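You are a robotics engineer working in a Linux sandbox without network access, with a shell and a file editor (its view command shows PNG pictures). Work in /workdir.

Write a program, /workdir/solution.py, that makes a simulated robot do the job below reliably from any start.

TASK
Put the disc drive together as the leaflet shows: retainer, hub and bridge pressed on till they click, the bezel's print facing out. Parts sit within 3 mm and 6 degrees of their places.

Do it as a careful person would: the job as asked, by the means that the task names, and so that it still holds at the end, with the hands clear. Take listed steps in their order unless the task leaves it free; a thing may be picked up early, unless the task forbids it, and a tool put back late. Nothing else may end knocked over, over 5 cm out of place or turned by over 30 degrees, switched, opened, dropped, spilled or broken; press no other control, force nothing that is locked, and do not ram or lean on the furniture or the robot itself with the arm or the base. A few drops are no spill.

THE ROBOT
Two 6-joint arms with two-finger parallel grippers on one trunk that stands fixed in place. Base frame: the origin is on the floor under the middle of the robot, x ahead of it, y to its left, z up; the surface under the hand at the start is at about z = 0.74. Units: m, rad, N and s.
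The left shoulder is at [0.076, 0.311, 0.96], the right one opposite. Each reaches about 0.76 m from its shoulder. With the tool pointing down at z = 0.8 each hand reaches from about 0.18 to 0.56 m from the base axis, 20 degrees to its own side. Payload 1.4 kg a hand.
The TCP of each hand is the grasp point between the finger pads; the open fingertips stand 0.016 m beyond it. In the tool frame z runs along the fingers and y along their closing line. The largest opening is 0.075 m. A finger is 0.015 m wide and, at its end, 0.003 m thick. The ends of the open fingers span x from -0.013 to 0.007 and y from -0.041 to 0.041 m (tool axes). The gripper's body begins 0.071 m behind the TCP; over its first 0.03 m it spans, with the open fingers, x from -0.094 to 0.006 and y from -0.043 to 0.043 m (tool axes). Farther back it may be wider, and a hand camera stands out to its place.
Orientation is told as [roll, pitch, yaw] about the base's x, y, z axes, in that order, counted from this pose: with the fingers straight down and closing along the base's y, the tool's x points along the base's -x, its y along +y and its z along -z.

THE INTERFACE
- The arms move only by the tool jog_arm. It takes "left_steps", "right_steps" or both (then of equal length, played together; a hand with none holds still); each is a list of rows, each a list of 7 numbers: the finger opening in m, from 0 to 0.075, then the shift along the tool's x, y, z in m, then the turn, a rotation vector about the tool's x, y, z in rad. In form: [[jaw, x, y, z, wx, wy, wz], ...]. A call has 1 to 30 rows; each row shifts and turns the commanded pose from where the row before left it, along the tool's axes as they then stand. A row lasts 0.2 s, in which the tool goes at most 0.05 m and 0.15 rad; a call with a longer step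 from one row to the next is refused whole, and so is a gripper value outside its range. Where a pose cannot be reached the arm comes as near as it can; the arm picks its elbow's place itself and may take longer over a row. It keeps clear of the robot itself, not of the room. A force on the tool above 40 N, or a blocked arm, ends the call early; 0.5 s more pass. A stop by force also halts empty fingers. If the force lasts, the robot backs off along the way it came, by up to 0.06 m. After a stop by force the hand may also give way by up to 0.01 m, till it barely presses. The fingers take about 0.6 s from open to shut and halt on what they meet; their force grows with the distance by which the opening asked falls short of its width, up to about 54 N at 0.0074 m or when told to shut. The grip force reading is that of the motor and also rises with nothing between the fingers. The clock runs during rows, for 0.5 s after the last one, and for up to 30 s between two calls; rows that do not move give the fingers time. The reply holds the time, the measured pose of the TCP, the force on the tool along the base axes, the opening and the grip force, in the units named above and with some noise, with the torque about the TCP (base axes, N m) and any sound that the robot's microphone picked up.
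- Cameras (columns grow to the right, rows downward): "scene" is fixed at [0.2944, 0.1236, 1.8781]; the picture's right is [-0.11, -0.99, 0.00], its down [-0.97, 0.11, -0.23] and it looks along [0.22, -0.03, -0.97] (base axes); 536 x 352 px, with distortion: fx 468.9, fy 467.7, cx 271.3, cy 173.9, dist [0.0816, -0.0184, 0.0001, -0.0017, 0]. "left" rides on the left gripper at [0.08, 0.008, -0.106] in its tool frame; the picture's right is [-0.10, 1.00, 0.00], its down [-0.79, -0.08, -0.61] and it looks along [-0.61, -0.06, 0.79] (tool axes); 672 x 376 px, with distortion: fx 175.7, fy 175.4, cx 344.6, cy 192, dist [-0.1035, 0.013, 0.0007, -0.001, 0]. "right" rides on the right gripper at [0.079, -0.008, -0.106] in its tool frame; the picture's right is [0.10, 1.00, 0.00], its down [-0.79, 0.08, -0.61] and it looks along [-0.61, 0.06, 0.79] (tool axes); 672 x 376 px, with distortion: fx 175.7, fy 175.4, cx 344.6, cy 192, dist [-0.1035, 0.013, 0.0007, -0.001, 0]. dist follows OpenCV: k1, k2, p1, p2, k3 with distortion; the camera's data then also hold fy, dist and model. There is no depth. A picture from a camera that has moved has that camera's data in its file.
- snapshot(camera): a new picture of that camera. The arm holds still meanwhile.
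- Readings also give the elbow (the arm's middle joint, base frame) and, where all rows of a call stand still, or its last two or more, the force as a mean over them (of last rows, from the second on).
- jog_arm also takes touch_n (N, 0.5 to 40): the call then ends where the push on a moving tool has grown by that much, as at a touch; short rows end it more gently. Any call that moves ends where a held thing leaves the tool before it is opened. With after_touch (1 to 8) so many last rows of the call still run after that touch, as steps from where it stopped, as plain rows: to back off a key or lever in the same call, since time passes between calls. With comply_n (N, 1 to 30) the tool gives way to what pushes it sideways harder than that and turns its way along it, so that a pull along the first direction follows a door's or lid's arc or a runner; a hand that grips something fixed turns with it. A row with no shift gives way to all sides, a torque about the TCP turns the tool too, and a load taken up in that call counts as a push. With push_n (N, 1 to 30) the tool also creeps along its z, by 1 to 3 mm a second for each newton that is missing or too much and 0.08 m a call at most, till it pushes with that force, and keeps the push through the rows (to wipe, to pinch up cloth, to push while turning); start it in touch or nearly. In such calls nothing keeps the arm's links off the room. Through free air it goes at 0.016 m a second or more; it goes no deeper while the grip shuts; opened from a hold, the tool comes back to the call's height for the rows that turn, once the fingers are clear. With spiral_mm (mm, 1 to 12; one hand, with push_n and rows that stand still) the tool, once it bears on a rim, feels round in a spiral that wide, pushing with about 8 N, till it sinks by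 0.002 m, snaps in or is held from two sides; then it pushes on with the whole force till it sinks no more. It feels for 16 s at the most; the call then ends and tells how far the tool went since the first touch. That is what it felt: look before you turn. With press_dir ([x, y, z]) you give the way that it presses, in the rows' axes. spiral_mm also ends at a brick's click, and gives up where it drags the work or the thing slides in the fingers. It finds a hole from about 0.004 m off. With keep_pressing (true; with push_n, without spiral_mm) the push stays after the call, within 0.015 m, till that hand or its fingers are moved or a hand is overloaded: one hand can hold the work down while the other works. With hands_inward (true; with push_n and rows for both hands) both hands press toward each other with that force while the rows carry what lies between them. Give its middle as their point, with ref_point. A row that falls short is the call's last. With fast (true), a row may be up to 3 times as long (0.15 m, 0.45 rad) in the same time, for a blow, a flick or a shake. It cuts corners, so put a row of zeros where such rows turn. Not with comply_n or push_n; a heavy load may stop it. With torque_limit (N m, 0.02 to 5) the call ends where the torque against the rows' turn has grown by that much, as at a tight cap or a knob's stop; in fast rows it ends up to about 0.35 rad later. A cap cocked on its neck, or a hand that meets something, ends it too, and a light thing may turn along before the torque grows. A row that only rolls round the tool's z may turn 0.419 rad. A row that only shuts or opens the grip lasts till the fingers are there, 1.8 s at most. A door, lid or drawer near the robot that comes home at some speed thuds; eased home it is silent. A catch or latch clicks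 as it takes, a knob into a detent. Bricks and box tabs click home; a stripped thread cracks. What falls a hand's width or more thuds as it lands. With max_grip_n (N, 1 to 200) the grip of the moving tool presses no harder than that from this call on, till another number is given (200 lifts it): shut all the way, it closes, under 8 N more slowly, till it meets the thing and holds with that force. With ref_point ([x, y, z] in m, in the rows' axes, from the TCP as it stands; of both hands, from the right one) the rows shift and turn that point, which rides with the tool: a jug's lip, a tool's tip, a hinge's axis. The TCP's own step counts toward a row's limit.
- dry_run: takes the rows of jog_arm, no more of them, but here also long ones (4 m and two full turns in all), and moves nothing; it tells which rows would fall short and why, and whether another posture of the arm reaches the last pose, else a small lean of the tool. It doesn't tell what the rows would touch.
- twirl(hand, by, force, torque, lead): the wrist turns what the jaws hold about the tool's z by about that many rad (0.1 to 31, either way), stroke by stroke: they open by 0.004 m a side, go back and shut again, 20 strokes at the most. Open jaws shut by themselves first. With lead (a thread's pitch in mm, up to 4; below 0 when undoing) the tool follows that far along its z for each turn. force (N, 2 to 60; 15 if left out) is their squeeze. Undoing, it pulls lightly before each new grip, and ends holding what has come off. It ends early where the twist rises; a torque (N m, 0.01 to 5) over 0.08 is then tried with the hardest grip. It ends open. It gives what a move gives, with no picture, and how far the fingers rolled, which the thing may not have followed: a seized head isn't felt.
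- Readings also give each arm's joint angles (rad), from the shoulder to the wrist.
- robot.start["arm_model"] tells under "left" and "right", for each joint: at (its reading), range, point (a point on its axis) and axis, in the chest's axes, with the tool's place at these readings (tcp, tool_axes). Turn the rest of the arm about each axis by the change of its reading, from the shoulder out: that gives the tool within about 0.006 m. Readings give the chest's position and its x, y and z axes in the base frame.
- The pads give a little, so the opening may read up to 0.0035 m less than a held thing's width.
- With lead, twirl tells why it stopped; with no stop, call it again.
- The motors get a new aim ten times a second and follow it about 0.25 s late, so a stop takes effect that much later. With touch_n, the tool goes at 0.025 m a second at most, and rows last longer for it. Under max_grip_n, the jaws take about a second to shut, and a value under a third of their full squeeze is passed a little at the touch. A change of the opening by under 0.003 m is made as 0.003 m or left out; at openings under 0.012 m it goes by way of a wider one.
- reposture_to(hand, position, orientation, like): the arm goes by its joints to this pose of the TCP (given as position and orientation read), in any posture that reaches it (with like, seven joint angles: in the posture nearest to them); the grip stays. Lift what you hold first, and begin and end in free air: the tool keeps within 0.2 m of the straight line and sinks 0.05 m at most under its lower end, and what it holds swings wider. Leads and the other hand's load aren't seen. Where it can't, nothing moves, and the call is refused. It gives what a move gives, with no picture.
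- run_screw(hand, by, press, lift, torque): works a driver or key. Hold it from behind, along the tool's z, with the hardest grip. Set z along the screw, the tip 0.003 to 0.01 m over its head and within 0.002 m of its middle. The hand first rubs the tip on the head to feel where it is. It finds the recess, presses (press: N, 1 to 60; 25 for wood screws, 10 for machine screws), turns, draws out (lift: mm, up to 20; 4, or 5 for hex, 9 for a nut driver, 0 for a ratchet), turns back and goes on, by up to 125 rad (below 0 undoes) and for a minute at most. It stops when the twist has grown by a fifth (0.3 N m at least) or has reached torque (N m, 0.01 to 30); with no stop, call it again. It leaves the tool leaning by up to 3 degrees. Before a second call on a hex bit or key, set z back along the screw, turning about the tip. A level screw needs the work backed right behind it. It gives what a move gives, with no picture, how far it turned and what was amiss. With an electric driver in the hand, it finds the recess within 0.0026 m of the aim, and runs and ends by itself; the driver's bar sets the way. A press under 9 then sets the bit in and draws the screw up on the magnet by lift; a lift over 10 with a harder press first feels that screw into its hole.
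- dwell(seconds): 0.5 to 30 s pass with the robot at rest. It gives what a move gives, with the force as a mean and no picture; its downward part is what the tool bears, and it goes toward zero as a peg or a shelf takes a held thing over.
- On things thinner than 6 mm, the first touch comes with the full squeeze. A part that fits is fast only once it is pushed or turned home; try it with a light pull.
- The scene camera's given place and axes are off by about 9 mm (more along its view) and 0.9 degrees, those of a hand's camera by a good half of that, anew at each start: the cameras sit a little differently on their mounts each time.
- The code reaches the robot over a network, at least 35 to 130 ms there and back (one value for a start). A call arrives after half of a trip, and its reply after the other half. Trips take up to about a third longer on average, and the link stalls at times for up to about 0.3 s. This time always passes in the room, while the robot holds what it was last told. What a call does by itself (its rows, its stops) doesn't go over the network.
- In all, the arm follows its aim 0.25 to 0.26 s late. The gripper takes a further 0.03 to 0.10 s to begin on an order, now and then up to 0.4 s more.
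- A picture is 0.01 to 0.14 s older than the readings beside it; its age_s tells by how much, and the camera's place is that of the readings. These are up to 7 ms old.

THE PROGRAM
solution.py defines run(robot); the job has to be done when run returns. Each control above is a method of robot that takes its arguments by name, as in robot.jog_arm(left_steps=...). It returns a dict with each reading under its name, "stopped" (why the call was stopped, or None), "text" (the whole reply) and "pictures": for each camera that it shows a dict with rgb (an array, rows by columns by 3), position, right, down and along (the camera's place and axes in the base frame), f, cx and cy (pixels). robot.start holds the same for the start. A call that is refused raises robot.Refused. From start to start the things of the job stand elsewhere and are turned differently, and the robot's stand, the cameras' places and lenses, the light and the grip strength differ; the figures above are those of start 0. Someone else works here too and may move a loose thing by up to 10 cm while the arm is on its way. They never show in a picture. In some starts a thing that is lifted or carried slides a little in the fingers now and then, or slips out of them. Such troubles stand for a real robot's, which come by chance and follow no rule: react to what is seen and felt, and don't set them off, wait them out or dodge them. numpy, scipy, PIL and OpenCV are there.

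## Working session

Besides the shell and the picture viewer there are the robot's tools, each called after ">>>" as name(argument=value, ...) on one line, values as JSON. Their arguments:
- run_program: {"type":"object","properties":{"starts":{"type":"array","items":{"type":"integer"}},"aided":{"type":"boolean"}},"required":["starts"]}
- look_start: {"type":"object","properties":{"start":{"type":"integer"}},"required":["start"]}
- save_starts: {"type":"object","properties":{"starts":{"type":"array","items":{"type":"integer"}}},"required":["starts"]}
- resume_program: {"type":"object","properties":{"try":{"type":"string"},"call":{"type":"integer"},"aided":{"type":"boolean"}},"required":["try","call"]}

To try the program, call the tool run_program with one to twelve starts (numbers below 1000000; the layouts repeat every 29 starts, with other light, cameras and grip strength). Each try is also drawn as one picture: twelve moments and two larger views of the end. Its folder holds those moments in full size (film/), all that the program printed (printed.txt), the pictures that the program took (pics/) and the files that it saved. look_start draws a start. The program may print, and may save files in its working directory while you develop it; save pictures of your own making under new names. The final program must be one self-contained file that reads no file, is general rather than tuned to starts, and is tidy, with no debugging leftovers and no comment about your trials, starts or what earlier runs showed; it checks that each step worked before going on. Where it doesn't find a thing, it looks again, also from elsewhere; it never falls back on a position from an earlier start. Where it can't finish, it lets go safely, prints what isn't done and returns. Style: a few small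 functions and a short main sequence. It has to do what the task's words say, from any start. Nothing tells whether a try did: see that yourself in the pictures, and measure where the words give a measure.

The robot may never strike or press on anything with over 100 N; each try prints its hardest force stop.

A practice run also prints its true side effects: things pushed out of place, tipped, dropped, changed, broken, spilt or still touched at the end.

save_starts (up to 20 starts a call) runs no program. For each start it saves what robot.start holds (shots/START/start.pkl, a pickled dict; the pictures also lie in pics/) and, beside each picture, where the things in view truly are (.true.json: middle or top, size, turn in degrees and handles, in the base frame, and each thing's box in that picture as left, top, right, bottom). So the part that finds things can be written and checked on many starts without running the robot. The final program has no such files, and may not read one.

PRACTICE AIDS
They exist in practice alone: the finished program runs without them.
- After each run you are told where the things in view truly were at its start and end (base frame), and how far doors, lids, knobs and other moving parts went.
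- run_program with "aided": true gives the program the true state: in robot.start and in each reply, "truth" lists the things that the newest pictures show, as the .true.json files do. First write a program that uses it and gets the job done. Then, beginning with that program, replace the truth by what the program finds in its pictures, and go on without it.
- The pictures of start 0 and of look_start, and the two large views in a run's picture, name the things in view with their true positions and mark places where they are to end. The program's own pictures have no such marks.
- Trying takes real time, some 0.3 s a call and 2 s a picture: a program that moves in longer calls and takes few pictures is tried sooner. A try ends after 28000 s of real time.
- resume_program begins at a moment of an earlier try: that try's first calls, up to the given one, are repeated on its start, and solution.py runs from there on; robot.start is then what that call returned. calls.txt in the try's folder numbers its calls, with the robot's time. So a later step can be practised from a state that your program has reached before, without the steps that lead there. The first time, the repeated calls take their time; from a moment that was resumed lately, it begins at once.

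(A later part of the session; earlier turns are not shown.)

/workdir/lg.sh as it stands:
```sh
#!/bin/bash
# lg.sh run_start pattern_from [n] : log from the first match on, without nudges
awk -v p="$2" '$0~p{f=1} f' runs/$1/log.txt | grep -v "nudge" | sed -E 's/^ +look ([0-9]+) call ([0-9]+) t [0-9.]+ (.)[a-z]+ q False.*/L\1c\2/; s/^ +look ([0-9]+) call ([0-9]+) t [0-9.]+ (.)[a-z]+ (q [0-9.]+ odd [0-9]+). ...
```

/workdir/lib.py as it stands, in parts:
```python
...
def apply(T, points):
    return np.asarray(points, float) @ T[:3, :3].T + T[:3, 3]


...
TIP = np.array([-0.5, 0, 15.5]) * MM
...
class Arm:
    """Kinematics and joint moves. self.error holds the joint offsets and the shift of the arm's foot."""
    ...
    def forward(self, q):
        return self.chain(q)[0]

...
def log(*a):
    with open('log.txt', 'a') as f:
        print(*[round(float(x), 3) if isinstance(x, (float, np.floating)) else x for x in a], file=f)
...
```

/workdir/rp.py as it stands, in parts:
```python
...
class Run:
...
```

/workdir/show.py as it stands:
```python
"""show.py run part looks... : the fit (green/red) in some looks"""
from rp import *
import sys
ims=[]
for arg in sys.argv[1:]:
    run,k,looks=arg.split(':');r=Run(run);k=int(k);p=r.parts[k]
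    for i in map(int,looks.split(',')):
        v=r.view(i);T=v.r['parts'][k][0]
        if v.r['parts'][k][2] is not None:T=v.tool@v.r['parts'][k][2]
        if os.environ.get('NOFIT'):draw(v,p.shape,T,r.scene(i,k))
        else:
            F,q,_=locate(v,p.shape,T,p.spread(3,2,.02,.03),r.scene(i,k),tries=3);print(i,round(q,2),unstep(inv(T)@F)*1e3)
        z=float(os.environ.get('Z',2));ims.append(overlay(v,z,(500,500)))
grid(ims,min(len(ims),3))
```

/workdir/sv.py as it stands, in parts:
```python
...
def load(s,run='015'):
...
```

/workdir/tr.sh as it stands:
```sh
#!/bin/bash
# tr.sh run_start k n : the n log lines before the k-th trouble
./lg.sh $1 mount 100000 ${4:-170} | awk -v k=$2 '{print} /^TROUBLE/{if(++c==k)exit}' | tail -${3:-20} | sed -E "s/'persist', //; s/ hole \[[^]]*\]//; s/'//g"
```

```bash
cd /workdir && grep -n "snap\|click\|heard" runs/017_start119/log.txt | head; tail -5 runs/017_start119/printed.txt; sed -n 980,1005p runs/017_start119/calls.txt | cut -c1-200
```

```text
702:  !! 769.7 None ['heard: snap']
878:  !! 898.9 None ['heard: snap']
bridge: the hand does not settle
bridge: the bridge is not where it was
bridge: the clamp is not where it was
bridge: the bridge is not where it was
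Not done: bridge, clamp, bezel
980 945.1 s dry_run
981 946.7 s jog_arm
982 946.9 s snapshot
983 947.2 s snapshot
984 947.5 s dry_run
985 949.6 s jog_arm
986 949.7 s dry_run
987 950.7 s jog_arm
988 950.9 s dry_run
989 952.9 s jog_arm
990 953.0 s dry_run
991 954.0 s jog_arm
992 954.1 s dry_run
993 956.2 s jog_arm
994 956.3 s dry_run
995 957.3 s jog_arm
996 957.5 s dry_run
997 959.5 s jog_arm
998 959.6 s dry_run
999 960.7 s jog_arm
1000 960.9 s snapshot
1001 961.6 s dry_run
1002 963.6 s jog_arm
1003 963.8 s dry_run
1004 967.3 s jog_arm
1005 967.5 s snapshot
```

```bash
cd /workdir && for p in retainer hub; do for s in 116 118 119 120 122 124 126; do echo -n "$s "; ./lg.sh 017_start$s "STEP $p" 100000 | awk -v p="DONE $p" '$0~p{exit}1' | tail -14 | grep -E "SUNK|HOME|press" | sed -E 's/press ([0-9]+) .*/p\1/' | tr '\n' ' '; echo; done; done; ./tr.sh 017_start121 3 60 | cut -c1-150
```

```text
116  SUNK 1 6.039 [ 3.2 1.7 0.9 -4.4 -8.2 -1.1]  p10  p16  HOME 1 0.822 
118  SUNK 0 5.961 [ 0.7 0.5 1.0 -0.0 -13.7 1.1]  p10  p16  HOME 1 0.181 
119  SUNK 0 6.607 [ 0.0 0.5 0.3 17.6 2.3 0.0]  p10  p16  HOME 1 -0.057 
120  SUNK 0 5.6 [ -1.2 -0.1 1.3 -16.2 10.0 0.3]  p10  HOME 1 1.202 
122  SUNK 0 5.746 [ 0.7 1.1 1.2 15.1 6.1 4.6]  p10  HOME 1 0.073 
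124  SUNK 0 6.171 [ -0.4 -0.8 0.8 -15.4 -2.9 2.2]  p10  p16  HOME 1 0.064 
126  SUNK 0 5.5 [-0.6 0.6 1.3 3.8 4.6 4.2]  p10  p16  HOME 1 -0.806 
116  SUNK 0 5.207 [-1.1 0.5 2.7 3.2 19.4 -1.3]  p10  p16  HOME 1 1.731 
118  SUNK 0 6.249 [-0.6 0.0 1.7 5.3 13.3 -1.2]  p10  p16  HOME 1 1.193 
119  SUNK 3 3.693 [ -0.4 -0.2 4.3 -11.6 5.2 -1.3]  p10  p16  HOME 1 3.814 
120  SUNK 0 5.906 [-1.0 0.0 2.0 -6.4 14.6 -0.1]  p10  HOME 1 1.07 
122  SUNK 0 3.579 [-0.4 -0.5 4.4 6.1 5.7 -0. ]  p10  HOME 1 4.259 
124  SUNK 0 6.515 [-0.6 0.5 1.4 0.2 8.4 -2.0]  p10  HOME 1 0.961 
126  SUNK 0 5.962 [ -0.9 -0.4 2.0 -14.9 19.2 0.3]  p10  p16  HOME 1 1.177 
 sink 8.0 short -1.102 [ 0. 26. -4. -10. 0. 0.]
L148c571 q 0.671 odd 3 hold 0.234 [-1.3 -0.3 0. -0. 0. -0. ] err [ 2. 0.2 -3.1] true-seat [-0.8 0.3 9.5] tilt 3
 SUNK 0 11.589 [ 1.0 -0.2 6.4 -12.6 20.1 -1.8]
L149c572 q 0.6 odd 1 hold 0.234 [ 0.4 0.3 0. -0. -0. -0. ] err [ 3.2 1.6 -3.2] true-seat [-0.8 0.3 9.5] tilt 3
L150c575 q 0.659 odd 9 hold 0.178 [-2.2 -0.1 -0. 0. -0. 0. ] err [ 1. 0.8 -2.9] true-seat [-0.8 -0.7 2.5] tilt 2
 press 3 [-0.8 1.4 6.3] [-1.1 0.6 -1.6 2.3 4.8 0.0] 0
L151c580 q 0.6 odd 6 hold 0.188 [-2.0 0.2 -0. 0. -0. 0. ] err [ 0.9 1.3 -3. ] true-seat [-0.8 -0.7 2.5] tilt 2
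 HOME 0 -1.184
L152c581 q 0.649 odd 4 hold 0.168 [-2.5 -0.8 -0. 0. -0. 0. ] err [ 1.1 0.1 -3. ] true-seat [-0.8 -0.7 2.5] tilt 2
L153c586 q 0.633 odd 1DONE orange damper 0.633 0.444 0.728 [ 0.3 -0.3 0.0 0.4 -0.7 -0. ] err [-0.2 0.7 -0.5] true-seat [ 0.2 -0.7 0.5] tilt 0
STEP orange damper 0
PART orange damper 0.5 left 0.05
L154c589 spot orange damper 0.557 [-1.2 0.4 0.0 -0.2 -0.4 0. ] z 0.0 tilt 0
L155c592 spot orange damper 0.438 [-1.2 1.0 0.6 0.1 -1.0 0. ] z -0.061 tilt 0
 line_up 0 height 0.9 off [ 5.8 0.9 -0.9 3.0 -22.6 -6.6]
L156c595 spot orange damper 0.485 [-0.1 0.1 1.3 0.1 -0.7 0. ] z -0.393 tilt 0
 line_up 1 height 7.942 off [ 0.8 -0.1 -0.1 0.4 -3.5 6.3]
L157c598 spot orange damper 0.366 [-0.8 -0.0 0.7 -0.0 -0.7 0. ] z -0.3 tilt 0
 line_up 0 height 4.388 off [ 4.7 0.0 -0.7 0.7 -18.6 4.4]
L158c601 spot orange damper 0.416 [-0.9 0.2 1.1 -0.5 -0.3 0. ] z -0.555 tilt 0
 line_up 1 height 5.006 off [ 0.7 0.0 -0.1 0.4 -2.8 0.4]
 sink 11.006 short 4.7 [ 2. 35. -12. 14. 0. 0.]
 touched -1.1 z -1.773 r 0.252 [1.4 0.3 2.0]
L159c604 spot orange damper 0.375 [-1.5 -0.5 0.9 0.5 -0.6 0. ] z -1.771 tilt 0
 around [-2.2 0.2 0.0]
 gripped 13.4 14 at [-2.9 0. 15.8]
L160c611 q 0.704 odd 10 hold 0.243 [-0.4 -0.3 0. 0. -0. 0. ] err [-0.1 0.5 -1.4] true-seat [ 5.3 -7.2 77.5] tilt 0
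L161c614 q 0.688 odd 3 hold 0.2 [-0.4 -0.6 -0. 0. -0. 0. ] err [-0. -0.6 -1.3] true-seat [-1.8 1.7 23.5] tilt 1
 line_up 0 height 3.644 off [ -0.1 -3.3 -0.5 -15.0 3.1 -0.1 ]
L162c617 q 0.679 odd 7 hold 0.228 [-0.3 -0.7 -0. 0. -0. 0. ] err [ 0.7 -0.4 -1.4] true-seat [-1.8 1.7 23.5] tilt 0
 line_up 1 height 3.683 off [ -0.2 -2.6 -0.4 -12.0 3.3 0.0]
L163c620 q 0.672 odd 4 hold 0.201 [-0.2 -0.5 -0. 0. -0. 0. ] err [-0.3 -0.2 -1.4] true-seat [-0.8 1.7 23.5] tilt 0
 line_up 2 height 3.732 off [ -0.4 -2.5 -0.4 -11.9 4. 0.0]
L164c623 q 0.676 odd 4 hold 0.237 [-0.3 -0.5 -0. 0. -0. 0. ] err [-0.2 -0.3 -1.3] true-seat [-0.8 1.7 23.5] tilt 0
 line_up 3 height 3.767 off [ -0.3 -2.5 -0.4 -11.8 3.4 0.2]
L165c626 q 0.678 odd 3 hold 0.224 [-0.4 -0.6 -0. 0. -0. 0. ] err [ 1. -0.7 -1.3] true-seat [-1.8 1.7 23.5] tilt 0
 line_up 4 height 3.785 off [ 0.1 -2.3 -0.3 -10.5 1.1 0.2]
L166c629 q 0.676 odd 2 hold 0.223 [-0.4 -0.5 -0. 0. -0. 0. ] err [-0. -0.7 -1.3] true-seat [-0.8 1.7 23.5] tilt 0
 line_up 5 height 3.795 off [ 0.1 -2.3 -0.3 -10.4 1.1 0.8]
L167c632 q 0.673 odd 5 hold 0.219 [-0.3 -0.4 -0. 0. -0. 0. ] err [ 0.2 -0.6 -1.2] true-seat [-0.8 1.7 23.5] tilt 0
 line_up 6 height 3.861 off [ 0.0 -2.2 -0.3 -9.7 1.2 1.7]
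L168c635 q 0.673 odd 2 hold 0.199 [-0.5 -0.5 -0. 0. -0. 0. ] err [-0.8 -0.8 -1.2] true-seat [ 0.2 1.7 23.5] tilt 0
 line_up 7 height 3.887 off [ 0.2 -2.2 -0.3 -9.6 0.5 0.8]
L169c638 q 0.667 odd 6 hold 0.217 [-0.5 -0.4 -0. 0. -0. 0. ] err [ 0.3 -0.8 -1.1] true-seat [-0.8 1.7 23.5] tilt 0
 line_up 8 height 3.9 off [ 0.2 -2.0 -0.3 -8.8 0.1 1.4]
L170c641 q 0.6 odd 5 hold 0.194 [-0.5 -0.6 -0. 0. -0. 0. ] err [-0.4 -1. -1.1] true-seat [ 0.2 1.7 23.5] tilt 1
 line_up 9 height 4.017 off [ 0.5 -1.7 -0.2 -7.3 -1.4 0.7]
L171c644 q 0.679 odd 6 hold 0.211 [-0.4 -0.8 -0. 0. -0. 0. ] err [ 0.9 -1.1 -1. ] true-seat [-0.8 1.7 23.5] tilt 1
 line_up 10 height 4.119 off [ 0.6 -1.5 -0.2 -6.0 -2.4 1.6]
L172c647 q 0.678 odd 7 hold 0.215 [-0.4 -0.8 -0. -0. -0. 0. ] err [-0. -1.1 -0.9] true-seat [ 0.2 1.7 23.5] tilt 1
 line_up 11 height 4.148 off [ 0.6 -1.4 -0.2 -5.6 -2.6 1.9]
L173c650 q 0.674 odd 8 hold 0.205 [-0.4 -0.6 -0. 0. -0. 0. ] err [ 0. -1. -0.9] true-seat [ 0.2 1.7 23.5] tilt 1
 line_up 12 height 4.144 off [ 0.5 -1.3 -0.2 -5.5 -2.0 2.7]
L174c653 q 0.666 odd 11 hold 0.214 [-0.4 -0.7 -0. -0. -0. 0. ] err [ 1.3 -0.3 -0.9] true-seat [-1. 1. 23.5] tilt 1
 line_up 13 height 4.181 off [ 0.5 -1.3 -0.2 -5.1 -2.2 3.0]
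L175c656 q 0.682 odd 13 hold 0.2 [-0.6 -0.7 -0. 0. -0. 0. ] err [ 0.2 -0.4 -0.9] true-seat [ 0. 1. 23.5] tilt 1
 line_up 14 height 4.137 off [ 0.6 -1.3 -0.2 -5.0 -2.8 2.9 ]
L176c659 q 0.675 odd 20 hold 0.1 [-0.5 -0.2 0. -0. -0. 0. ] err [ 0. 0.1 -1. ] true-seat [ 0. 1. 23.5] tilt 1
 line_up 15 height 4.125 off [ 0.1 -1.5 -0.2 -6.3 -0.2 2.9]
TROUBLE the hand does not settle [mount, seat_part, line_up]
```

```bash
cd /workdir && ./tr.sh 017_start121 5 130 | grep -v "line_up" | sed -E 's/ q [0-9.]+ odd [0-9]+//; s/ -?0\. +-?0\. +-?0\. +-?0\. *\]/]/' | cut -c1-130 | head -75
```

```text
L313c1164 spot retainer 0.471 [0.5 0.0 0.1 0.6 1.3 0. ] z 0.1 tilt 90
L314c1167 spot retainer 0.4 [ 0.4 0.4 -0.1 0.4 1.1 -0. ] z 0.513 tilt 90
 sink 9.7 short 5.106 [ 0. 12.]
 touched -1.312 z -0.769 r 0.404 [1.3 0.5 2.0]
L315c1170 spot retainer 0.453 [-0.8 0.4 -0.5 0.2 0.7 -0. ] z -0.765 tilt 90
 around [-0.2 -0.4 0.4]
 gripped 12.8 14 at [-1.7 -0. 15.9]
L316c1177 hold 0.231 [ 1.6 -1.2] err [ 2.6 1.9 -3.1] true-seat [ 1.9 -4.8 53.5] tilt 87
L317c1180 hold 0.2 [ 1.5 -1.3] err [ 2.4 1.6 -3.2] true-seat [-5. -0.5 15.5] tilt 87
L318c1183 hold 0.242 [ 1.8 -1.4] err [ 2.4 1.3 -3.3] true-seat [-0.9 0.3 16.5] tilt 88
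L319c1186 hold 0.252 [ 1.8 -1.3] err [ 1.9 1.5 -3.2] true-seat [ 0.1 0.3 16.5] tilt 88
L320c1189 hold 0.2 [ 1.8 -1.3] err [ 2.8 1.9 -3.2] true-seat [ 0.1 0.3 16.5] tilt 88
L321c1192 hold 0.246 [ 1.7 -1.3] err [ 1.9 1.4 -3.1] true-seat [ 1.1 0.3 16.5] tilt 88
 sink 13.313 short 4.607 [ 0. 23. 0. -2. 1. 0.]
 sink 8.0 short 8.722 [ 0. 1. -5. 4. 0. 0.]
L322c1197 hold 0.225 [ 1.6 -1.3] err [ 2. 1.3 -3.5] true-seat [-2. -1.6 9.5] tilt 87
 SUNK 0 0.998 [ -0.3 -0.2 5.9 -11.8 18.3 -0.2 ]
L323c1198 hold 0.218 [ 0.0 -0.0] err [ 1.6 0.9 -2.6] true-seat [-2. -1.6 9.5] tilt 87
L324c1201 hold 0.257 [ 0.1 -0.0] err [ 1.9 1.6 -1.9] true-seat [ 0. -0.7 14.5] tilt 87
L325c1204 hold 0.263 [ 0.2 -0.1] err [ 2.4 0.8 -1.9] true-seat [ 0.1 0.3 14.5] tilt 87
 sink 12.418 short 5.975 [ 0. 17. 0. -2. 0. -2.]
 sink 8.0 short 7.999 [0. 0. 0. 0. 0. 2.]
L326c1209 hold 0.222 [-0.0 -0.0] err [ 2. 1.2 -2.6] true-seat [-2. -1.6 9.5] tilt 87
 SUNK 1 0.086 [ -0.4 -0.2 6.8 -10.9 17.7 -0.1]
L327c1210 hold 0.208 [ 0.0 -0.0] err [ 2. 1.2 -2.5] true-seat [-2. -1.6 9.5] tilt 87
L328c1213 hold 0.229 [ 0.2 0.1] err [ 1.6 1. -2.8] true-seat [-1. -0.7 11.5] tilt 87
L329c1216 hold 0.2 [ 0.0 0.1] err [ 1.4 1.4 -2.6] true-seat [-1. -0.7 11.5] tilt 87
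 sink 8.829 short 5.141 [ 0. 9. 0. -7. 0. 0.]
 sink 8.0 short 7.918 [ 0. 4. -7. 3. 0. 0.]
L330c1221 hold 0.2 [ 0. 0.0] err [ 1.4 1. -2.7] true-seat [0.1 0.3 9.5] tilt 87
 SUNK 2 0.215 [ 1.7 -0.6 6.7 -10.3 11.4 -0.2]
L331c1222 hold 0.249 [ 0.0 0.0] err [ 1.2 0.9 -2.5] true-seat [0.1 0.3 9.5] tilt 87
L332c1225 hold 0.244 [ 0.3 -0.0] err [ 1.8 0.8 -2.2] true-seat [ 2.1 2.2 15.5] tilt 88
L333c1228 hold 0.234 [ 0.0 0.1] err [ 1.3 1.1 -1.8] true-seat [ 0.1 0.3 14.5] tilt 88
 sink 12.592 short 5.861 [ 2. 19. -2. 0. 0. 0.]
 sink 8.0 short 7.655 [ 0. 4. -5. 5. 0. 0.]
L334c1233 hold 0.202 [-0. -0.] err [ 1.2 0.5 -2.5] true-seat [-2. -0.6 9.5] tilt 87
 SUNK 3 0.025 [ -0.5 0.5 6.9 -10.6 10.9 -0.2]
L335c1234 hold 0.219 [-0. 0.0] err [ 1.2 0.5 -2.5] true-seat [-2. -0.6 9.5] tilt 87
L336c1237 hold 0.231 [ 0.0 0.0] err [ 1.1 1.3 -2.3] true-seat [-1. -0.7 11.5] tilt 87
L337c1240 hold 0.224 [ 0.1 0.1] err [ 2. 1. -2.1] true-seat [-1. -1.7 11.5] tilt 87
L338c1243 hold 0.235 [ 0.0 0.1] err [ 1.4 0.9 -2.1] true-seat [-1. -0.7 11.5] tilt 87
 sink 9.313 short 6.312 [ 2. 9. -2. 0. 2. 0.]
 sink 8.0 short 8.122 [ 0. 3. -5. 7. 0. 0.]
L339c1248 hold 0.221 [ 0.0 -0.1] err [ 1.8 0.4 -2.4] true-seat [-2. -0.6 9.5] tilt 87
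 SUNK 4 -0.103 [ -0.3 -0.0 7.0 -10.7 15.4 -0.1]
L340c1249 hold 0.213 [-0.0 0.0] err [ 1.9 0.4 -2.5] true-seat [-2. -0.6 9.5] tilt 87
L341c1252 hold 0.239 [ 0.1 0.1] err [ 1.6 0.5 -2.4] true-seat [ 1.1 1.3 16.5] tilt 88
L342c1255 hold 0.246 [ 0.2 0.0] err [ 2. 0.6 -2.5] true-seat [ 2.1 2.2 16.5] tilt 88
L343c1258 hold 0.235 [ 0.2 0.0] err [ 1.9 -0.3 -2.2] true-seat [ 1.1 2.3 16.5] tilt 88
L344c1261 hold 0.245 [ 0.1 0.0] err [ 2. -0.2 -2.1] true-seat [ 1.1 2.3 16.5] tilt 88
 sink 14.147 short 5.489 [ 2. 23.]
 sink 8.0 short 8.001 [ 0. 2. -3. 4. -2. 0.]
L345c1266 hold 0.198 [ 0.0 -0.0] err [ 1.6 0.1 -2.5] true-seat [-0.9 0.3 9.5] tilt 87
 SUNK 5 -0.027 [ 0.5 -0.4 7.0 -9.5 15.7 -0.2]
L346c1267 hold 0.207 [-0.0 0.0] err [ 1.5 0.1 -2.5] true-seat [-0.9 0.3 9.5] tilt 87
L347c1270 hold 0.232 [ 0.1 0.1] err [ 1.5 0.6 -2.3] true-seat [ 1.1 1.3 14.5] tilt 88
L348c1273 hold 0.223 [ 0.1 -0.] err [ 1.7 0.6 -2.7] true-seat [ 3.1 2.2 14.5] tilt 88
L349c1276 hold 0.225 [ 0.2 0.0] err [ 2.2 0.6 -2.3] true-seat [ 1.1 1.3 14.5] tilt 88
 sink 12.1 short 6.4 [ 0. 16. -2. -1. 0. 0.]
 sink 8.0 short 7.316 [-2. 2. 0. 1. -2. -2.]
L350c1281 hold 0.249 [ 0.0 0.1] err [ 1.9 0.1 -2.5] true-seat [-0.9 0.3 9.5] tilt 87
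 SUNK 6 -0.046 [ 0.8 -0.7 7.0 -11.1 15.1 -0.6]
L351c1282 hold 0.236 [ 0. 0.2] err [ 1.8 0.2 -2.5] true-seat [-0.9 0.3 9.5] tilt 87
L352c1285 hold 0.242 [ 0.2 -0.0] err [ 1.9 0.6 -1.9] true-seat [ 1.1 1.3 13.5] tilt 87
L353c1288 hold 0.232 [ 0.2 -0.0] err [ 2. 0.5 -1.9] true-seat [ 1.1 1.3 13.5] tilt 87
L354c1291 hold 0.227 [ 0.2 -0.0] err [ 2.1 0.5 -1.9] true-seat [ 1.1 1.3 13.5] tilt 87
 sink 11.582 short 5.951 [ 2. 16. -2. 0. 0. 0.]
 sink 8.0 short 8.377 [ -2. 5. -10. 9. 0. 0.]
L355c1296 hold 0.236 [ 0.0 0.0] err [ 2.1 0.1 -2.5] true-seat [-0.9 0.3 9.5] tilt 86
 SUNK 7 -0.051 [ 0.8 -0.8 7.0 -8.2 21.4 -0.4]
L356c1297 hold 0.237 [ 0.0 0.0] err [ 2. 0.2 -2.6] true-seat [-0.9 0.3 9.5] tilt 86
L357c1300 hold 0.252 [ 0.0 -0.1] err [ 1.7 0.2 -1.9] true-seat [ 1.1 1.3 12.5] tilt 87
L358c1303 hold 0.2 [ 0.0 0.0] err [ 1.3 0. -2. ] true-seat [ 2.1 1.2 15.5] tilt 88
 sink 13.262 short 6.493 [ 0. 19. -2. 0. 2. 0.]
```

```bash
cd /workdir && grep -n "retainer" runs/017_start121/log.txt | grep -E "spot|SHIFT|STEP|PART" | sed -E 's/\[[^]]*\]//' | head -30 | cut -c1-120; ./tr.sh 017_start121 4 22 | grep -v "line_up" | sed -E 's/ q [0-9.]+ odd [0-9]+//; s/ -?0\. +-?0\. +-?0\. +-?0\. *\]/]/' | cut -c1-130
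```

```text
925:STEP retainer 0
926:PART retainer 0.06 left 0.0
928:  spot retainer 0.532  z 0.0 tilt 11
930:  spot retainer 0.45  z -0.117 tilt 11
934:  spot retainer 0.468  z -0.428 tilt 11
937:  spot retainer 0.399  z -0.339 tilt 11
941:  spot retainer 0.428  z -0.544 tilt 11
945:  spot retainer 0.488  z -0.54 tilt 11
950:  spot retainer 0.389  z -0.791 tilt 11
992:STEP retainer 1
1009:PART retainer 0.317 left 0.0
1011:  spot retainer 0.667  z 0.0 tilt 90
1013:  spot retainer 0.457  z -0.06 tilt 90
1017:  spot retainer 0.472  z 0.169 tilt 90
1020:  spot retainer 0.471  z 0.12 tilt 90
1024:  spot retainer 0.48  z 0.513 tilt 90
1029:  spot retainer 0.453  z -0.765 tilt 90
1231:STEP retainer 2
1248:PART retainer 0.578 left 0.15
1250:  spot retainer 0.569  z 0.0 tilt 90
1252:  spot retainer 0.386  z -0.058 tilt 90
1256:  spot retainer 0.395  z -0.02 tilt 90
1259:  spot retainer 0.347  z 0.467 tilt 90
1263:  spot retainer 0.378  z -0.42 tilt 90
1267:  spot retainer 0.339  z -0.763 tilt 90
1272:  spot retainer 0.356  z -0.309 tilt 90
1310:STEP retainer 3
1328:PART retainer 0.595 left 0.1
1330:  spot retainer 0.464  z 0.0 tilt 86
1332:  spot retainer 0.404  z 0.006 tilt 86
L291c1070 hold 0.142 [-1.2 -1.5] err [ 0.7 -2. -13.2] true-seat [ 1.1 2.3 24.5] tilt 13
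L292c1073 hold 0.149 [-2.5 -1.0] err [ -0.5 -2. -12.5] true-seat [ 3.2 3.2 23.5] tilt 12
L293c1076 hold 0.125 [-2.3 -0.1] err [ -1.2 -1.6 -12.9] true-seat [ 1.1 2.3 24.5] tilt 13
L294c1079 hold 0.164 [-1.9 -1.1] err [ 0.4 -1.6 -13.2] true-seat [ 2.2 3.2 24.5] tilt 12
L295c1082 hold 0.124 [-1.6 -0.7] err [ -0.3 -1.5 -12.9] true-seat [ 2.2 3.2 24.5] tilt 12
 sink 11.635 short -0.838 [ 0. 33. 0. 1. 0. 0.]
L296c1085 hold 0.225 [ 0.6 -1.3] err [ 0.9 0.1 -12.6] true-seat [-1.9 0.4 12.5] tilt 14
 SUNK 0 7.131 [-0.2 1.1 -0.1 4.1 14.2 -0.7]
L297c1086 hold 0.226 [ 0.4 -1.5] err [ 1. -0.1 -12.6] true-seat [-1.9 0.4 12.5] tilt 14
 press 10 [ 1.8 -3.7 14.7] [-1.4 0.0 -2.7 0.5 2.7 -1.9] 0
 press 16 [ 2.2 -3.6 20.6] [-1.4 0.4 -2.3 1.0 1.9 -1.9] 0
 press 23 [-0.8 1.1 26.4] [-0.8 0.6 -2.5 2.1 3.9 0.0] 0
 press 29 [ 1.4 -1.2 31.5] [-2.7 3.3 -7.2 12.9 11.2 1.0] 0
L298c1103 hold 0.225 [ 0.6 -1.5] err [ 1.5 -0.6 -12.8] true-seat [-1.9 0.4 11.5] tilt 14
 HOME 0 -1.565
TROUBLE the retainer does not go home [mount, seat_part, push_home]
```

```bash
cd /workdir && cat > t.py <<'E'
from rp import *
import sys
r=Run(sys.argv[1]);last=None
for i,x in enumerate(r.R):
    for t in x['truth'] or []:
        if t['name'].endswith(sys.argv[2]):
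            k=(tuple(np.round(np.array(t['centre'])*250).astype(int)),t['tilt']//5)
            if k!=last:print(i,t['centre'],t['tilt'],t['yaw'])
            last=k
E
python3 t.py 017_start121 retainer | head -20; grep -nE "^(SHIFT|TROUBLE|SURVEY|STEP)" runs/017_start121/log.txt | head -14 | cut -c1-400; sed -n 945,956p runs/017_start121/log.txt
```

```text
0 [0.397, 0.207, 0.747] 11 -86.0
289 [0.271, -0.033, 0.838] 13 -135.0
290 [0.275, -0.028, 0.799] 14 -135.0
291 [0.277, -0.031, 0.799] 13 -135.0
292 [0.278, -0.033, 0.798] 12 -135.0
293 [0.277, -0.031, 0.799] 13 -135.0
294 [0.278, -0.032, 0.799] 12 -135.0
296 [0.275, -0.028, 0.787] 14 -135.0
298 [0.275, -0.028, 0.786] 14 -135.0
299 [0.473, 0.207, 0.838] 13 -108.0
300 [0.454, 0.21, 0.748] 90 -113.0
316 [0.27, -0.032, 0.828] 87 -134.0
317 [0.274, -0.025, 0.79] 87 -133.0
318 [0.275, -0.029, 0.791] 88 -134.0
319 [0.275, -0.03, 0.791] 88 -133.0
322 [0.273, -0.028, 0.784] 87 -133.0
324 [0.274, -0.03, 0.789] 87 -133.0
325 [0.275, -0.03, 0.789] 87 -133.0
326 [0.273, -0.028, 0.784] 87 -133.0
330 [0.275, -0.03, 0.784] 87 -133.0
3:STEP blue damper 0
17:SURVEY [0.63, 0.0, 0.58, 0.69, 0.62, 0.58, 0.59, 0.6, 0.68, 0.59] fra 0.00 0.556,0.149,-94; blu 0.35 0.497,0.021,0; blu 0.30 0.419,0.436,0; ora 0.34 0.421,0.036,-0; ora 0.34 0.465,0.336,0; whi 0.57 0.621,-0.122,0; yel 0.33 0.388,-0.124,-0; gre 0.53 0.312,0.017,-0; ret 0.32 0.399,0.209,0; dec 0.42 0.602,0.372,86; hub 0.31 0.471,0.411,0; bri 0.62 0.615,-0.030,7; cla 0.61 0.291,-0.098,-0; bez 0.51
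18:SHIFT orange damper left (0, 0, 0) tilt 0.1 lean 0.0 cost 0.18 0.046 elbow 1.253 [0.42 0.04]
55:SHIFT grey gear left (0, 0, 4) tilt 0.0 lean 0.0 cost 0.006 0.067 elbow 1.561 [0.31 0.02]
84:SHIFT clamp left (0, 0, 10) tilt 0.15 lean 0.0 cost 0.227 0.124 elbow 1.229 [ 0.29 -0.1 ]
134:TROUBLE the fingers do not get around the clamp ['persist', 'mount', 'shift', 'take', 'reach_for']
135:STEP blue damper 1
147:SURVEY [0.65, 0.0, 0.59, 0.67, 0.59, 0.57, 0.61, 0.63, 0.69, 0.56] fra 0.00 0.556,0.149,-94; blu 0.35 0.498,0.021,0; blu 0.28 0.417,0.436,-0; ora 0.31 0.465,0.336,0; ora 0.30 0.315,0.324,0; whi 0.58 0.621,-0.122,-0; yel 0.31 0.389,-0.123,-0; gre 0.43 0.280,0.182,0; ret 0.29 0.400,0.209,0; dec 0.42 0.602,0.372,85; hub 0.34 0.470,0.411,-0; bri 0.62 0.615,-0.030,7; cla 0.65 0.292,-0.098,-0; bez 0
148:SHIFT clamp left (0, 0, 10) tilt 0.15 lean 0.0 cost 0.303 0.164 elbow 1.228 [ 0.29 -0.1 ]
174:SHIFT bezel right (0, 0, 0) tilt 0.05 lean 0.0 cost 0.397 2.583 elbow 1.207 [ 0.46 -0.07]
207:TROUBLE the bezel is not where it was ['persist', 'mount', 'shift', 'take', 'reach_for', 'line_up', 'sight']
208:STEP blue damper 2
220:SURVEY [0.68, 0.0, 0.59, 0.59, 0.63, 0.55, 0.64, 0.63, 0.66, 0.6] fra 0.00 0.557,0.149,-94; blu 0.33 0.499,0.021,-0; blu 0.29 0.419,0.437,0; ora 0.36 0.467,0.336,0; ora 0.29 0.315,0.325,0; whi 0.59 0.622,-0.122,-0; yel 0.34 0.390,-0.124,0; gre 0.47 0.280,0.182,-0; ret 0.32 0.400,0.209,-0; dec 0.42 0.603,0.372,86; hub 0.33 0.472,0.411,-0; bri 0.62 0.616,-0.030,7; cla 0.62 0.342,0.255,0; bez 0.5
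221:SHIFT bezel right (0, 0, 0) tilt 0.0 lean 0.0 cost 0.935 1.306 elbow 1.156 [ 0.46 -0.07]
  spot retainer 0.488 [ 0.6   0.27 -0.83  0.22 -2.99 -0.  ] z -0.54 tilt 11
  line_up 2 height 7.642 off [-0.65  0.86  0.17  3.7   2.57 -2.99]
  sink 13.642 short 6.343 [  0.  28. -10.  12.   0.   0.]
  touched -0.211 z -0.792 r 0.349 [1.34 0.54 2.06]
    look 288 call 1057 t 1023.8 left q False odd 0 slack [ 0. -0. -0.  0. -0. -0.]
  spot retainer 0.389 [-0.13  0.62 -1.51 -0.36 -2.83  0.  ] z -0.791 tilt 11
  around [1.26 1.06 0.51]
  gripped 12.2 14 at [-0.24 -0.   16.  ]
    look 289 call 1064 t 1032.1 left q 0.695 odd 1 slack [-0.1 -0.3  0.4 -2.9  0.3  1.2]
  hold 0.191 [-0.51 -1.22 -0.    0.    0.   -0.  ] hole [0. 0.] err [  1.3  -0.3 -13. ] true-seat [ 2.9 -3.8 63.5] tilt 13
    look 290 call 1067 t 1034.4 left q 0.714 odd 1 slack [ 0.2 -0.4  0.2 -2.  -0.   0.9]
  hold 0.164 [-1.43 -1.18 -0.    0.    0.   -0.  ] hole [0. 0.] err [ -0.3  -1.8 -12.7] true-seat [-1.9  0.4 24.5] tilt 14Exception ignored on flushing sys.stdout:
BrokenPipeError: [Errno 32] Broken pipe
```

```bash
cd /workdir && cat > t.py <<'E'
from rp import *
r=Run('017_start121')
for i in (0,288,289,296,300,316):
    print(i,[t for t in r.R[i]['truth'] if t['name'].endswith('retainer')])
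for s in range(40):
    T=[t for f in glob.glob(f'shots/{s}/pics/*true.json') for t in (lambda j:j if isinstance(j,list) else j['things'])(json.load(open(f)))]
    o={(t['name'],t['tilt']) for t in T if t.get('tilt',0)>3}
    if o:print(s,o)
E
python3 t.py; NOFIT=1 Z=5 python3 show.py 017_start121:8:284,288,292,296,313,318
```

```text
0 [{'name': 'red gear retainer', 'centre': [0.397, 0.207, 0.747], 'size': [0.014, 0.014, 0.011], 'yaw': -86.0, 'tilt': 11, 'foot_top_z': [0.74, 0.753]}]
288 [{'name': 'red gear retainer', 'centre': [0.397, 0.207, 0.747], 'size': [0.014, 0.014, 0.011], 'yaw': -86.0, 'tilt': 11, 'foot_top_z': [0.74, 0.753]}]
289 [{'name': 'red gear retainer', 'centre': [0.271, -0.033, 0.838], 'size': [0.014, 0.014, 0.011], 'yaw': -135.0, 'tilt': 13, 'foot_top_z': [0.831, 0.845]}]
296 [{'name': 'red gear retainer', 'centre': [0.275, -0.028, 0.787], 'size': [0.014, 0.014, 0.011], 'yaw': -135.0, 'tilt': 14, 'foot_top_z': [0.78, 0.794]}]
300 [{'name': 'red gear retainer', 'centre': [0.454, 0.21, 0.748], 'size': [0.014, 0.014, 0.011], 'yaw': -113.0, 'tilt': 90, 'foot_top_z': [0.74, 0.756]}]
316 [{'name': 'red gear retainer', 'centre': [0.27, -0.032, 0.828], 'size': [0.014, 0.014, 0.011], 'yaw': -134.0, 'tilt': 87, 'foot_top_z': [0.82, 0.837]}]
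0 {('orange damper', 11)}
4 {('front bezel', 4), ('blue damper', 7)}
5 {('red gear retainer', 11)}
11 {('white disc clamp', 6), ('red gear retainer', 11), ('black spindle hub', 6)}
14 {('black spindle hub', 5), ('white disc clamp', 5)}
15 {('white disc clamp', 6), ('red gear retainer', 8)}
17 {('black spindle hub', 4)}
21 {('white disc clamp', 6)}
24 {('front bezel', 85), ('black spindle hub', 4)}
28 {('orange damper', 8)}
29 {('orange damper', 11)}
33 {('front bezel', 4), ('blue damper', 7)}
34 {('red gear retainer', 11)}
```

View /workdir/v/b.png

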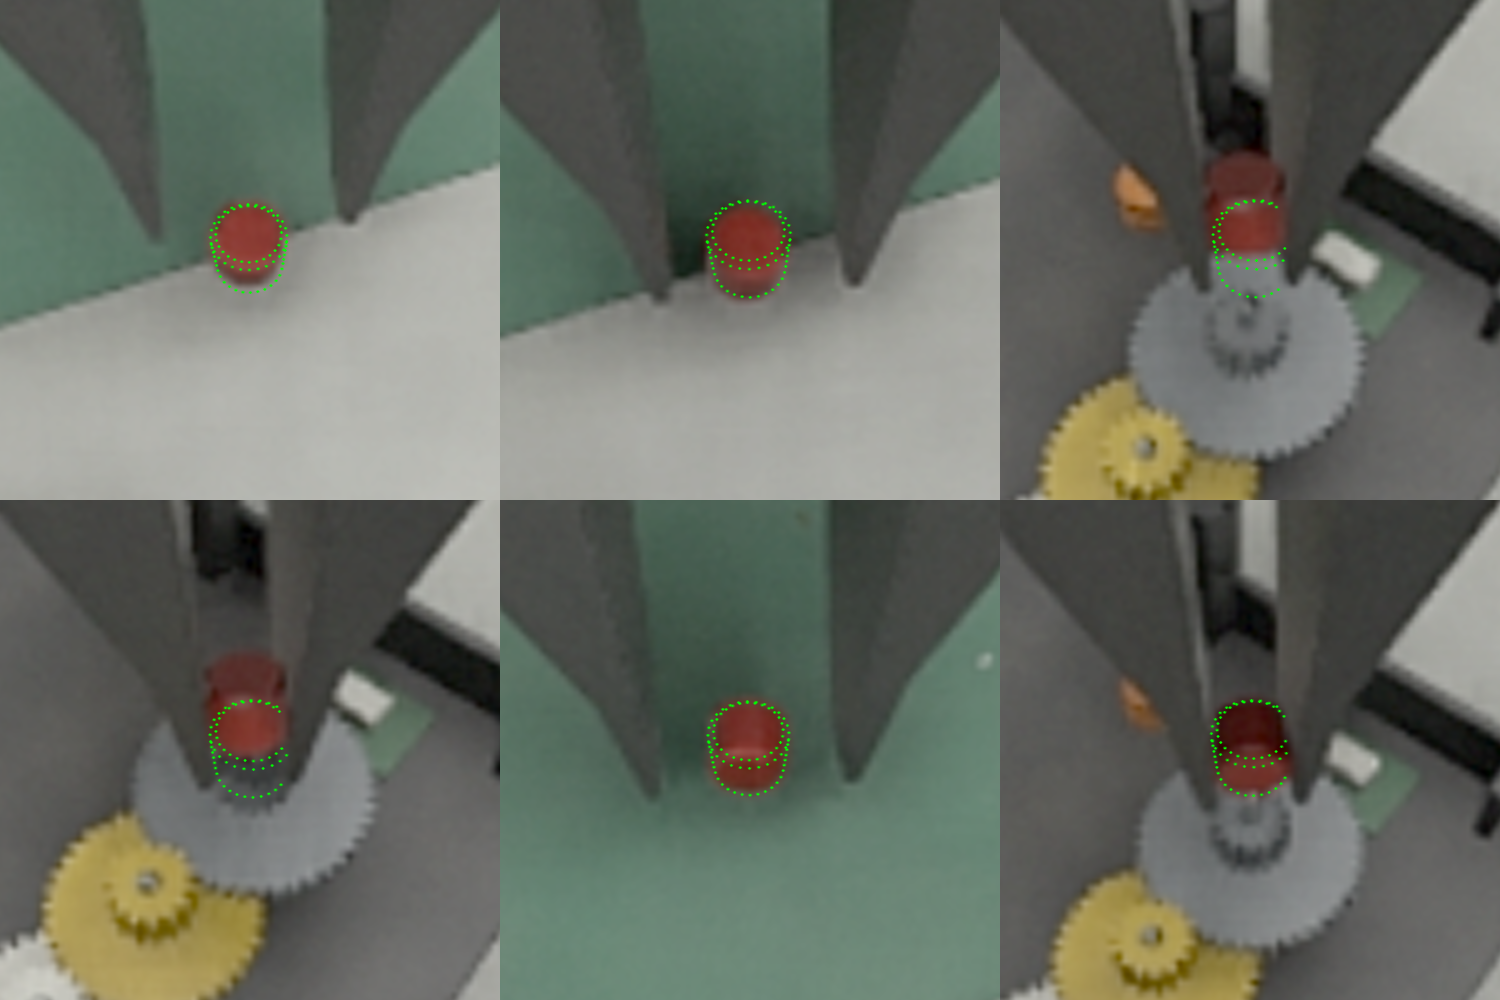

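```bash
cd /workdir && cat > t.py <<'E'
import re,glob,numpy as np
for f in sorted(glob.glob('runs/01[3467]_*/log.txt')):
    part=None;first=True;prev=None;out=[]
    for l in open(f):
        if l.startswith(('PART','SHIFT')):part=' '.join(l.split()[1:3]);prev=None
        if 'gripped' in l: prev=None
        m=re.search(r'look (\d+)',l)
        if m:n=int(m[1])
        m=re.search(r'hold ([\d.]+) .*err \[([^]]*)\].*tilt (\d+)',l)
        if m:
            e=np.array(m[2].split(),float)
            if (prev is None and (abs(e).max()>4.5 or int(m[3])>6)) or (prev is not None and abs(e-prev).max()>3):out.append(f'{n}:{part[:8]} q{m[1]} {e} t{m[3]}')
            prev=e
    print(f[5:-8],len(out),*out[:7],sep=' | ')
E
python3 t.py | cut -c1-420
```

```text
013_start26 | 0
014_start13 | 0
014_start28 | 4 | 32:frame le q0.546 [-0.1 -0.1 -6.1] t3 | 115:orange d q0.278 [-1.8  4.6  0.2] t1 | 116:orange d q0.357 [-2.   1.5  2.1] t2 | 198:retainer q0.317 [ 1.   0.6 -0.8] t0
014_start4 | 16 | 43:yellow g q0.463 [-4.6 -1.6  0.6] t0 | 44:yellow g q0.411 [-1.1 -1.  -0.9] t1 | 64:frame le q0.524 [ 0.5  0.2 -5.6] t2 | 74:blue dam q0.226 [ 0.1 -0.3 -3.1] t7 | 81:blue dam q0.258 [ 1.6 -4.3 -2.3] t8 | 92:blue dam q0.247 [-0.3 -5.5 -1.6] t0 | 93:blue dam q0.262 [ 1.5  0.3 -1.3] t1
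014_start8 | 8 | 17:yellow g q0.48 [-1.9 -1.6 -2.2] t3 | 33:hub righ q0.495 [-5.3 -1.3 -0.1] t0 | 34:hub righ q0.467 [-2.2 -1.4 -1.5] t1 | 62:frame le q0.583 [-0.2 -0.2 -5.8] t2 | 176:orange d q0.232 [-0.5  1.3 -2.2] t1 | 300:retainer q0.0 [-0.5  7.4  4.5] t0 | 301:retainer q0.138 [-3.7  6.6  3.8] t1
016_start112 | 3 | 22:hub left q0.256 [ 1.7 -5.3  2.7] t1 | 34:frame le q0.416 [ 0.  -0.7 -4.8] t2 | 57:bezel ri q0.576 [-4.2  1.5  5.9] t3
016_start87 | 0
016_start88 | 1 | 54:bezel ri q0.479 [-3.6 -6.6 -4.5] t2
016_start91 | 2 | 44:frame le q0.561 [ 0.4  1.5 -5.4] t2 | 63:bezel ri q0.641 [-6.1  2.9 -0.7] t2
016_start93 | 0
016_start96 | 1 | 18:white ge q0.323 [ 1.1 -4.6  2.3] t0
017_start116 | 4 | 34:frame le q0.531 [ 0.5 -4.7 -3.7] t2 | 224:retainer q0.36 [ 1.  -0.5 -0.6] t1 | 230:retainer q0.153 [-2.6  3.  -0.5] t1 | 232:retainer q0.335 [ 0.2  0.6 -0.7] t1
017_start117 | 3 | 74:frame le q0.486 [ 1.  -0.2 -5. ] t2 | 150:orange d q0.209 [ 2.9  2.2 -5.8] t2 | 248:orange d q0.282 [ 11.1 -20.8   0.9] t2
017_start118 | 1 | 274:clamp ri q0.316 [-0.8  5.4 -2.1] t2
017_start119 | 2 | 28:deck lef q0.429 [-3.5  4.4  5.4] t2 | 274:bridge 0 q0.67 [164.4 -23.9  25.4] t1
017_start120 | 6 | 29:white ge q0.303 [-6.  -1.4  1.5] t1 | 43:frame le q0.507 [ 0.9  1.2 -5.7] t2 | 101:blue dam q0.319 [-0.6  0.5 -3. ] t7 | 203:orange d q0.329 [ 6.5  1.9 -9.6] t0 | 215:orange d q0.329 [ 4.1  4.2 -8.6] t1 | 254:orange d q0.335 [  7.4 -13.8   0.7] t1
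017_start121 | 11 | 177:orange d q0.3 [ 1.9 -3.  -1.9] t1 | 289:retainer q0.191 [  1.3  -0.3 -13. ] t13 | 316:retainer q0.231 [ 2.6  1.9 -3.1] t87 | 384:retainer q0.164 [ 3.5  2.  -6.6] t73 | 410:retainer q0.3 [ 0.9 -0.3 -2.5] t91 | 491:retainer q0.35 [ 2.2  0.8 -2.5] t90 | 568:retainer q0.21 [ 0.7  0.  -2.3] t90
017_start122 | 2 | 187:frame le q0.625 [ 0.1 -0.3 -5.7] t2 | 322:orange d q0.273 [ 1.6 -0.3 -3. ] t90
017_start124 | 7 | 36:bridge r q0.598 [-3.9 -4.7 -2.7] t1 | 50:frame le q0.534 [ 1.1 -0.9 -4.7] t2 | 109:orange d q0.189 [ 0.6 -0.1 -1.5] t1 | 265:orange d q0.224 [ 6.2  2.1 -8.5] t0 | 280:orange d q0.282 [ 4.5  6.6 -8.5] t1 | 326:orange d q0.283 [ 1.2 -2.   2.3] t1 | 496:retainer q0.452 [ 1.3  7.3 -1.6] t1
017_start125 | 1 | 267:orange d q0.32 [ 4.2 -2.3 -0.8] t1
017_start126 | 3 | 208:orange d q0.259 [ 7.6  2.8 -8.5] t1 | 225:orange d q0.336 [  3.    5.6 -11.2] t37 | 266:orange d q0.335 [ 7.4 -9.8 -0.2] t2
```

```bash
cd /workdir && for f in runs/01[47]_*/log.txt; do awk '/^(PART|SHIFT)/{p=$2} /gripped/&&p=="retainer"{printf "%s ",$2} END{print ""}' $f; done; cat > t.py <<'E'
from rp import *
P=pickle.load(open('runs/017_start121/plays.pkl','rb'))
a=Arm(None,'left',pickle.load(open('shots/5/start.pkl','rb')))
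for p in P:
    if 288<=p[5]<=290:print(p[5],len(p[1]),apply(a.forward(p[2]),TIP)*1e3,apply(a.forward(p[1][-1]),TIP)*1e3,p[3],p[4]*1e3)
E
python3 t.py
```

```text
12.5 
12.4 
0.0 12.6 
12.2 

12.2 
12.3 
12.2 
12.2 12.8 15.7 10.2 12.5 10.2 14.7 12.5 
12.3 12.5 
12.5 12.2 

12.5 
288 5 [398.15 207.94 741.74] [391.08 211.74 726.25] [-6.3  1.8  8.1] 30.099999999999998
289 8 [397.82 205.57 742.49] [400.27 209.04 743.38] [-4.6  0.7 -0.1] 12.200000000000001
289 11 [402.03 204.16 828.11] [398.67 206.85 824.16] [ 3.1 -2.3  0.6] 12.200000000000001
289 12 [275.61 -31.75 825.97] [278.77 -29.93 827.35] [-1.7  0.8 -1.2] 12.200000000000001
290 7 [279.16 -26.65 786.88] [280.2  -29.67 791.18] [-0.1  1.  -1. ] 12.200000000000001
```

```bash
cd /workdir && ./tr.sh 017_start117 7 8; ./tr.sh 017_start117 9 8;  ./tr.sh 017_start117 10 6; echo; ./tr.sh 017_start124 6 6; ./tr.sh 017_start124 7 5; ./tr.sh 017_start124 8 5; python3 - <<'E'
import subprocess
E
cat > where.py <<'E'
from rp import *
import sys
r=Run(sys.argv[1]);last=None
for i,x in enumerate(r.R):
    for t in x['truth'] or []:
        if t['name'].endswith(sys.argv[2]):
            k=np.r_[np.array(t['centre'])*1000,t['tilt']/2]
            if last is None or abs(k-last).max()>2.5:print(i,t['centre'],t['tilt'],t['yaw']);last=k
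E
python3 where.py 017_start124 bezel; python3 where.py 017_start124 retainer | head -5;python3 where.py 017_start117 bezel; python3 where.py 017_start117 "grey gear"
```

```text
L398c1335 q 0.597 odd 1 hold 0.354 [ 0.0 1.6 0. 0. -0. -0. ] err [-2. -1. -1.6] true-seat [ 1.1 -0.3 1. ] tilt 1
 HOME 0 -0.491
L399c1336 q 0.597 odd 1 hold 0.345 [ 0.0 1.6 0. 0. -0. 0. ] err [-2.1 -1.1 -1.6] true-seat [ 1.1 -0.3 1. ] tilt 1
L400c1341 q 0.608 odd 1DONE yellow gear 0.608 0.553 0.652 [-0.1 -0.4 0.1 -2.3 4.7 -0. ] err [-1.1 0.3 0. ] true-seat [ 1.1 -0.3 0. ] tilt 0
STEP grey gear 0
SHIFT grey gear right (0, 0, 4) tilt 0.8 lean 0.0 cost 4.852 0.581 elbow 0.546 [ 0.7 -0.2]
L401c1346 spot grey gear 0.635 [ 2.2 -0.8 2.0 -1.5 14.1 0. ] z 0.0 tilt 2
TROUBLE out of reach [mount, shift, take, reach_for, glide]
 gripped 62.6 65 at [ 4.8 43. 16.1]
 PUT 0.301 [0.2 0.1]
L436c1465 hold 0.646 [ 0.2 -1.9 -0.7 -1.2 -2.5 2.6] err [-2.1 3.3 -0.1] true-seat [-191.8 -28.3 22. ] tilt 1
 sink 9.015 short 4.952 [ 0. 13. -6. -7. -12. 0.]
SHIFT grey gear right (0, 0, 4) tilt 0.8 lean 0.0 cost 3.824 0.583 elbow 0.587 [ 0.7 -0.2]
L437c1478 spot grey gear 0.597 [ 0.2 -1.6 1.6 -3.0 13.2 -0. ] z 0.0 tilt 2
L438c1481 spot grey gear 0.0 [-0. 0. 0. 0. -0. -0.] z 0.284 tilt 2
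TROUBLE the grey gear is not where it was [mount, shift, take, reach_for, line_up, <lambda>, sight]
SHIFT grey gear right (0, 0, 4) tilt 0.8 lean 0.0 cost 4.004 0.792 elbow 0.614 [ 0.7 -0.2]
L449c1524 spot grey gear 0.612 [ 1.8 -1.8 2.7 0.1 11.1 -0. ] z 0.0 tilt 2
L450c1527 spot grey gear 0.476 [-2.2 -1.2 -6.4 -0.2 1.2 -0. ] z 0.589 tilt 2
 line_up 0 height 22.068 off [ 8.8 -0.2 11.3 -6.7 -37.2 5.2]
L451c1530 spot grey gear 0.0 [-0. 0. 0. -0. -0. -0.] z -6.277 tilt 2
TROUBLE the grey gear is not where it was [mount, shift, take, reach_for, line_up, <lambda>, sight]

L400c1357 spot retainer 0.227 [ 0.0 0.4 -0.2 0.0 0.4 0. ] z -0.209 tilt 0
 line_up 3 height 23.0 off [ 9.5 1.1 16.2 5.8 -37.0 -1.8]
L401c1360 spot retainer 0.5 [-0.5 0.2 -2.4 0.0 0.1 0. ] z -0.356 tilt 0
 line_up 4 height 19.7 off [ 9.3 2.6 16.2 13.8 -35.1 0.3]
L402c1363 spot retainer 0.0 [-0. -0. 0. -0. 0. 0.] z -2.064 tilt 0
TROUBLE the retainer is not where it was [mount, shift, take, reach_for, line_up, <lambda>, sight]
SURVEY [0.64, 0.68, 0.65, 0.0, 0.67, 0.64, 0.68, 0.0, 0.0, 0.7] fra 0.0 0.344,0.001,-85; ret 0.4 0.738,-0.232,0; dec 0.3 0.267,0.235,-39; hub 0.4 0.347,-0.211,0; bri 0.6 
SHIFT retainer right (0, 0, 0) tilt 0.8 lean 0.0 cost 3.075 0.874 elbow 0.696 [ 0.7 -0.2]
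L413c1406 spot retainer 0.695 [2.6 0.1 1.7 0.3 0.0 0. ] z 0.0 tilt 0
L414c1409 spot retainer 0.0 [-0. -0. 0. -0. 0. 0.] z 0.494 tilt 0
TROUBLE the retainer is not where it was [mount, shift, take, reach_for, line_up, <lambda>, sight]
SURVEY [0.62, 0.65, 0.0, 0.0, 0.68, 0.64, 0.79, 0.64, 0.0, 0.6] fra 0.0 0.344,0.000,-85; ret 0.4 0.740,-0.232,-0; dec 0.3 0.267,0.235,-39; hub 0.4 0.347,-0.212,0; bri 0.6
SHIFT retainer right (0, 0, 0) tilt 0.9 lean 0.0 cost 3.585 0.917 elbow 0.819 [ 0.7 -0.2]
L425c1452 spot retainer 0.705 [ 2.2 -1.6 2.0 -0.5 0.6 0. ] z 0.0 tilt 0
L426c1455 spot retainer 0.0 [-0. -0. 0. 0. 0. -0.] z 0.649 tilt 0
TROUBLE the retainer is not where it was [mount, shift, take, reach_for, line_up, <lambda>, sight]
0 [0.662, -0.188, 0.755] 0 -93.0
604 [0.661, -0.188, 0.817] 35 -93.0
605 [0.268, -0.174, 0.822] 1 139.0
606 [0.267, -0.178, 0.754] 0 140.0
610 [0.261, -0.185, 0.745] 89 140.0
611 [0.266, -0.183, 0.745] 90 140.0
639 [0.269, -0.181, 0.745] 90 140.0
640 [0.287, -0.171, 0.745] 90 139.0
694 [0.307, -0.161, 0.745] 90 137.0
712 [0.318, -0.152, 0.745] 90 140.0
713 [0.325, -0.149, 0.745] 90 139.0
729 [0.332, -0.145, 0.745] 90 139.0
733 [0.342, -0.136, 0.745] 90 134.0
0 [0.739, -0.235, 0.745] 0 77.0
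496 [0.44, 0.162, 0.892] 1 79.0
497 [0.452, 0.163, 0.747] 0 82.0
505 [0.29, -0.019, 0.824] 1 -19.0
506 [0.287, -0.02, 0.786] 1 -19.0
0 [0.659, -0.196, 0.755] 0 -95.0
0 [0.723, -0.251, 0.748] 2 99.0
```

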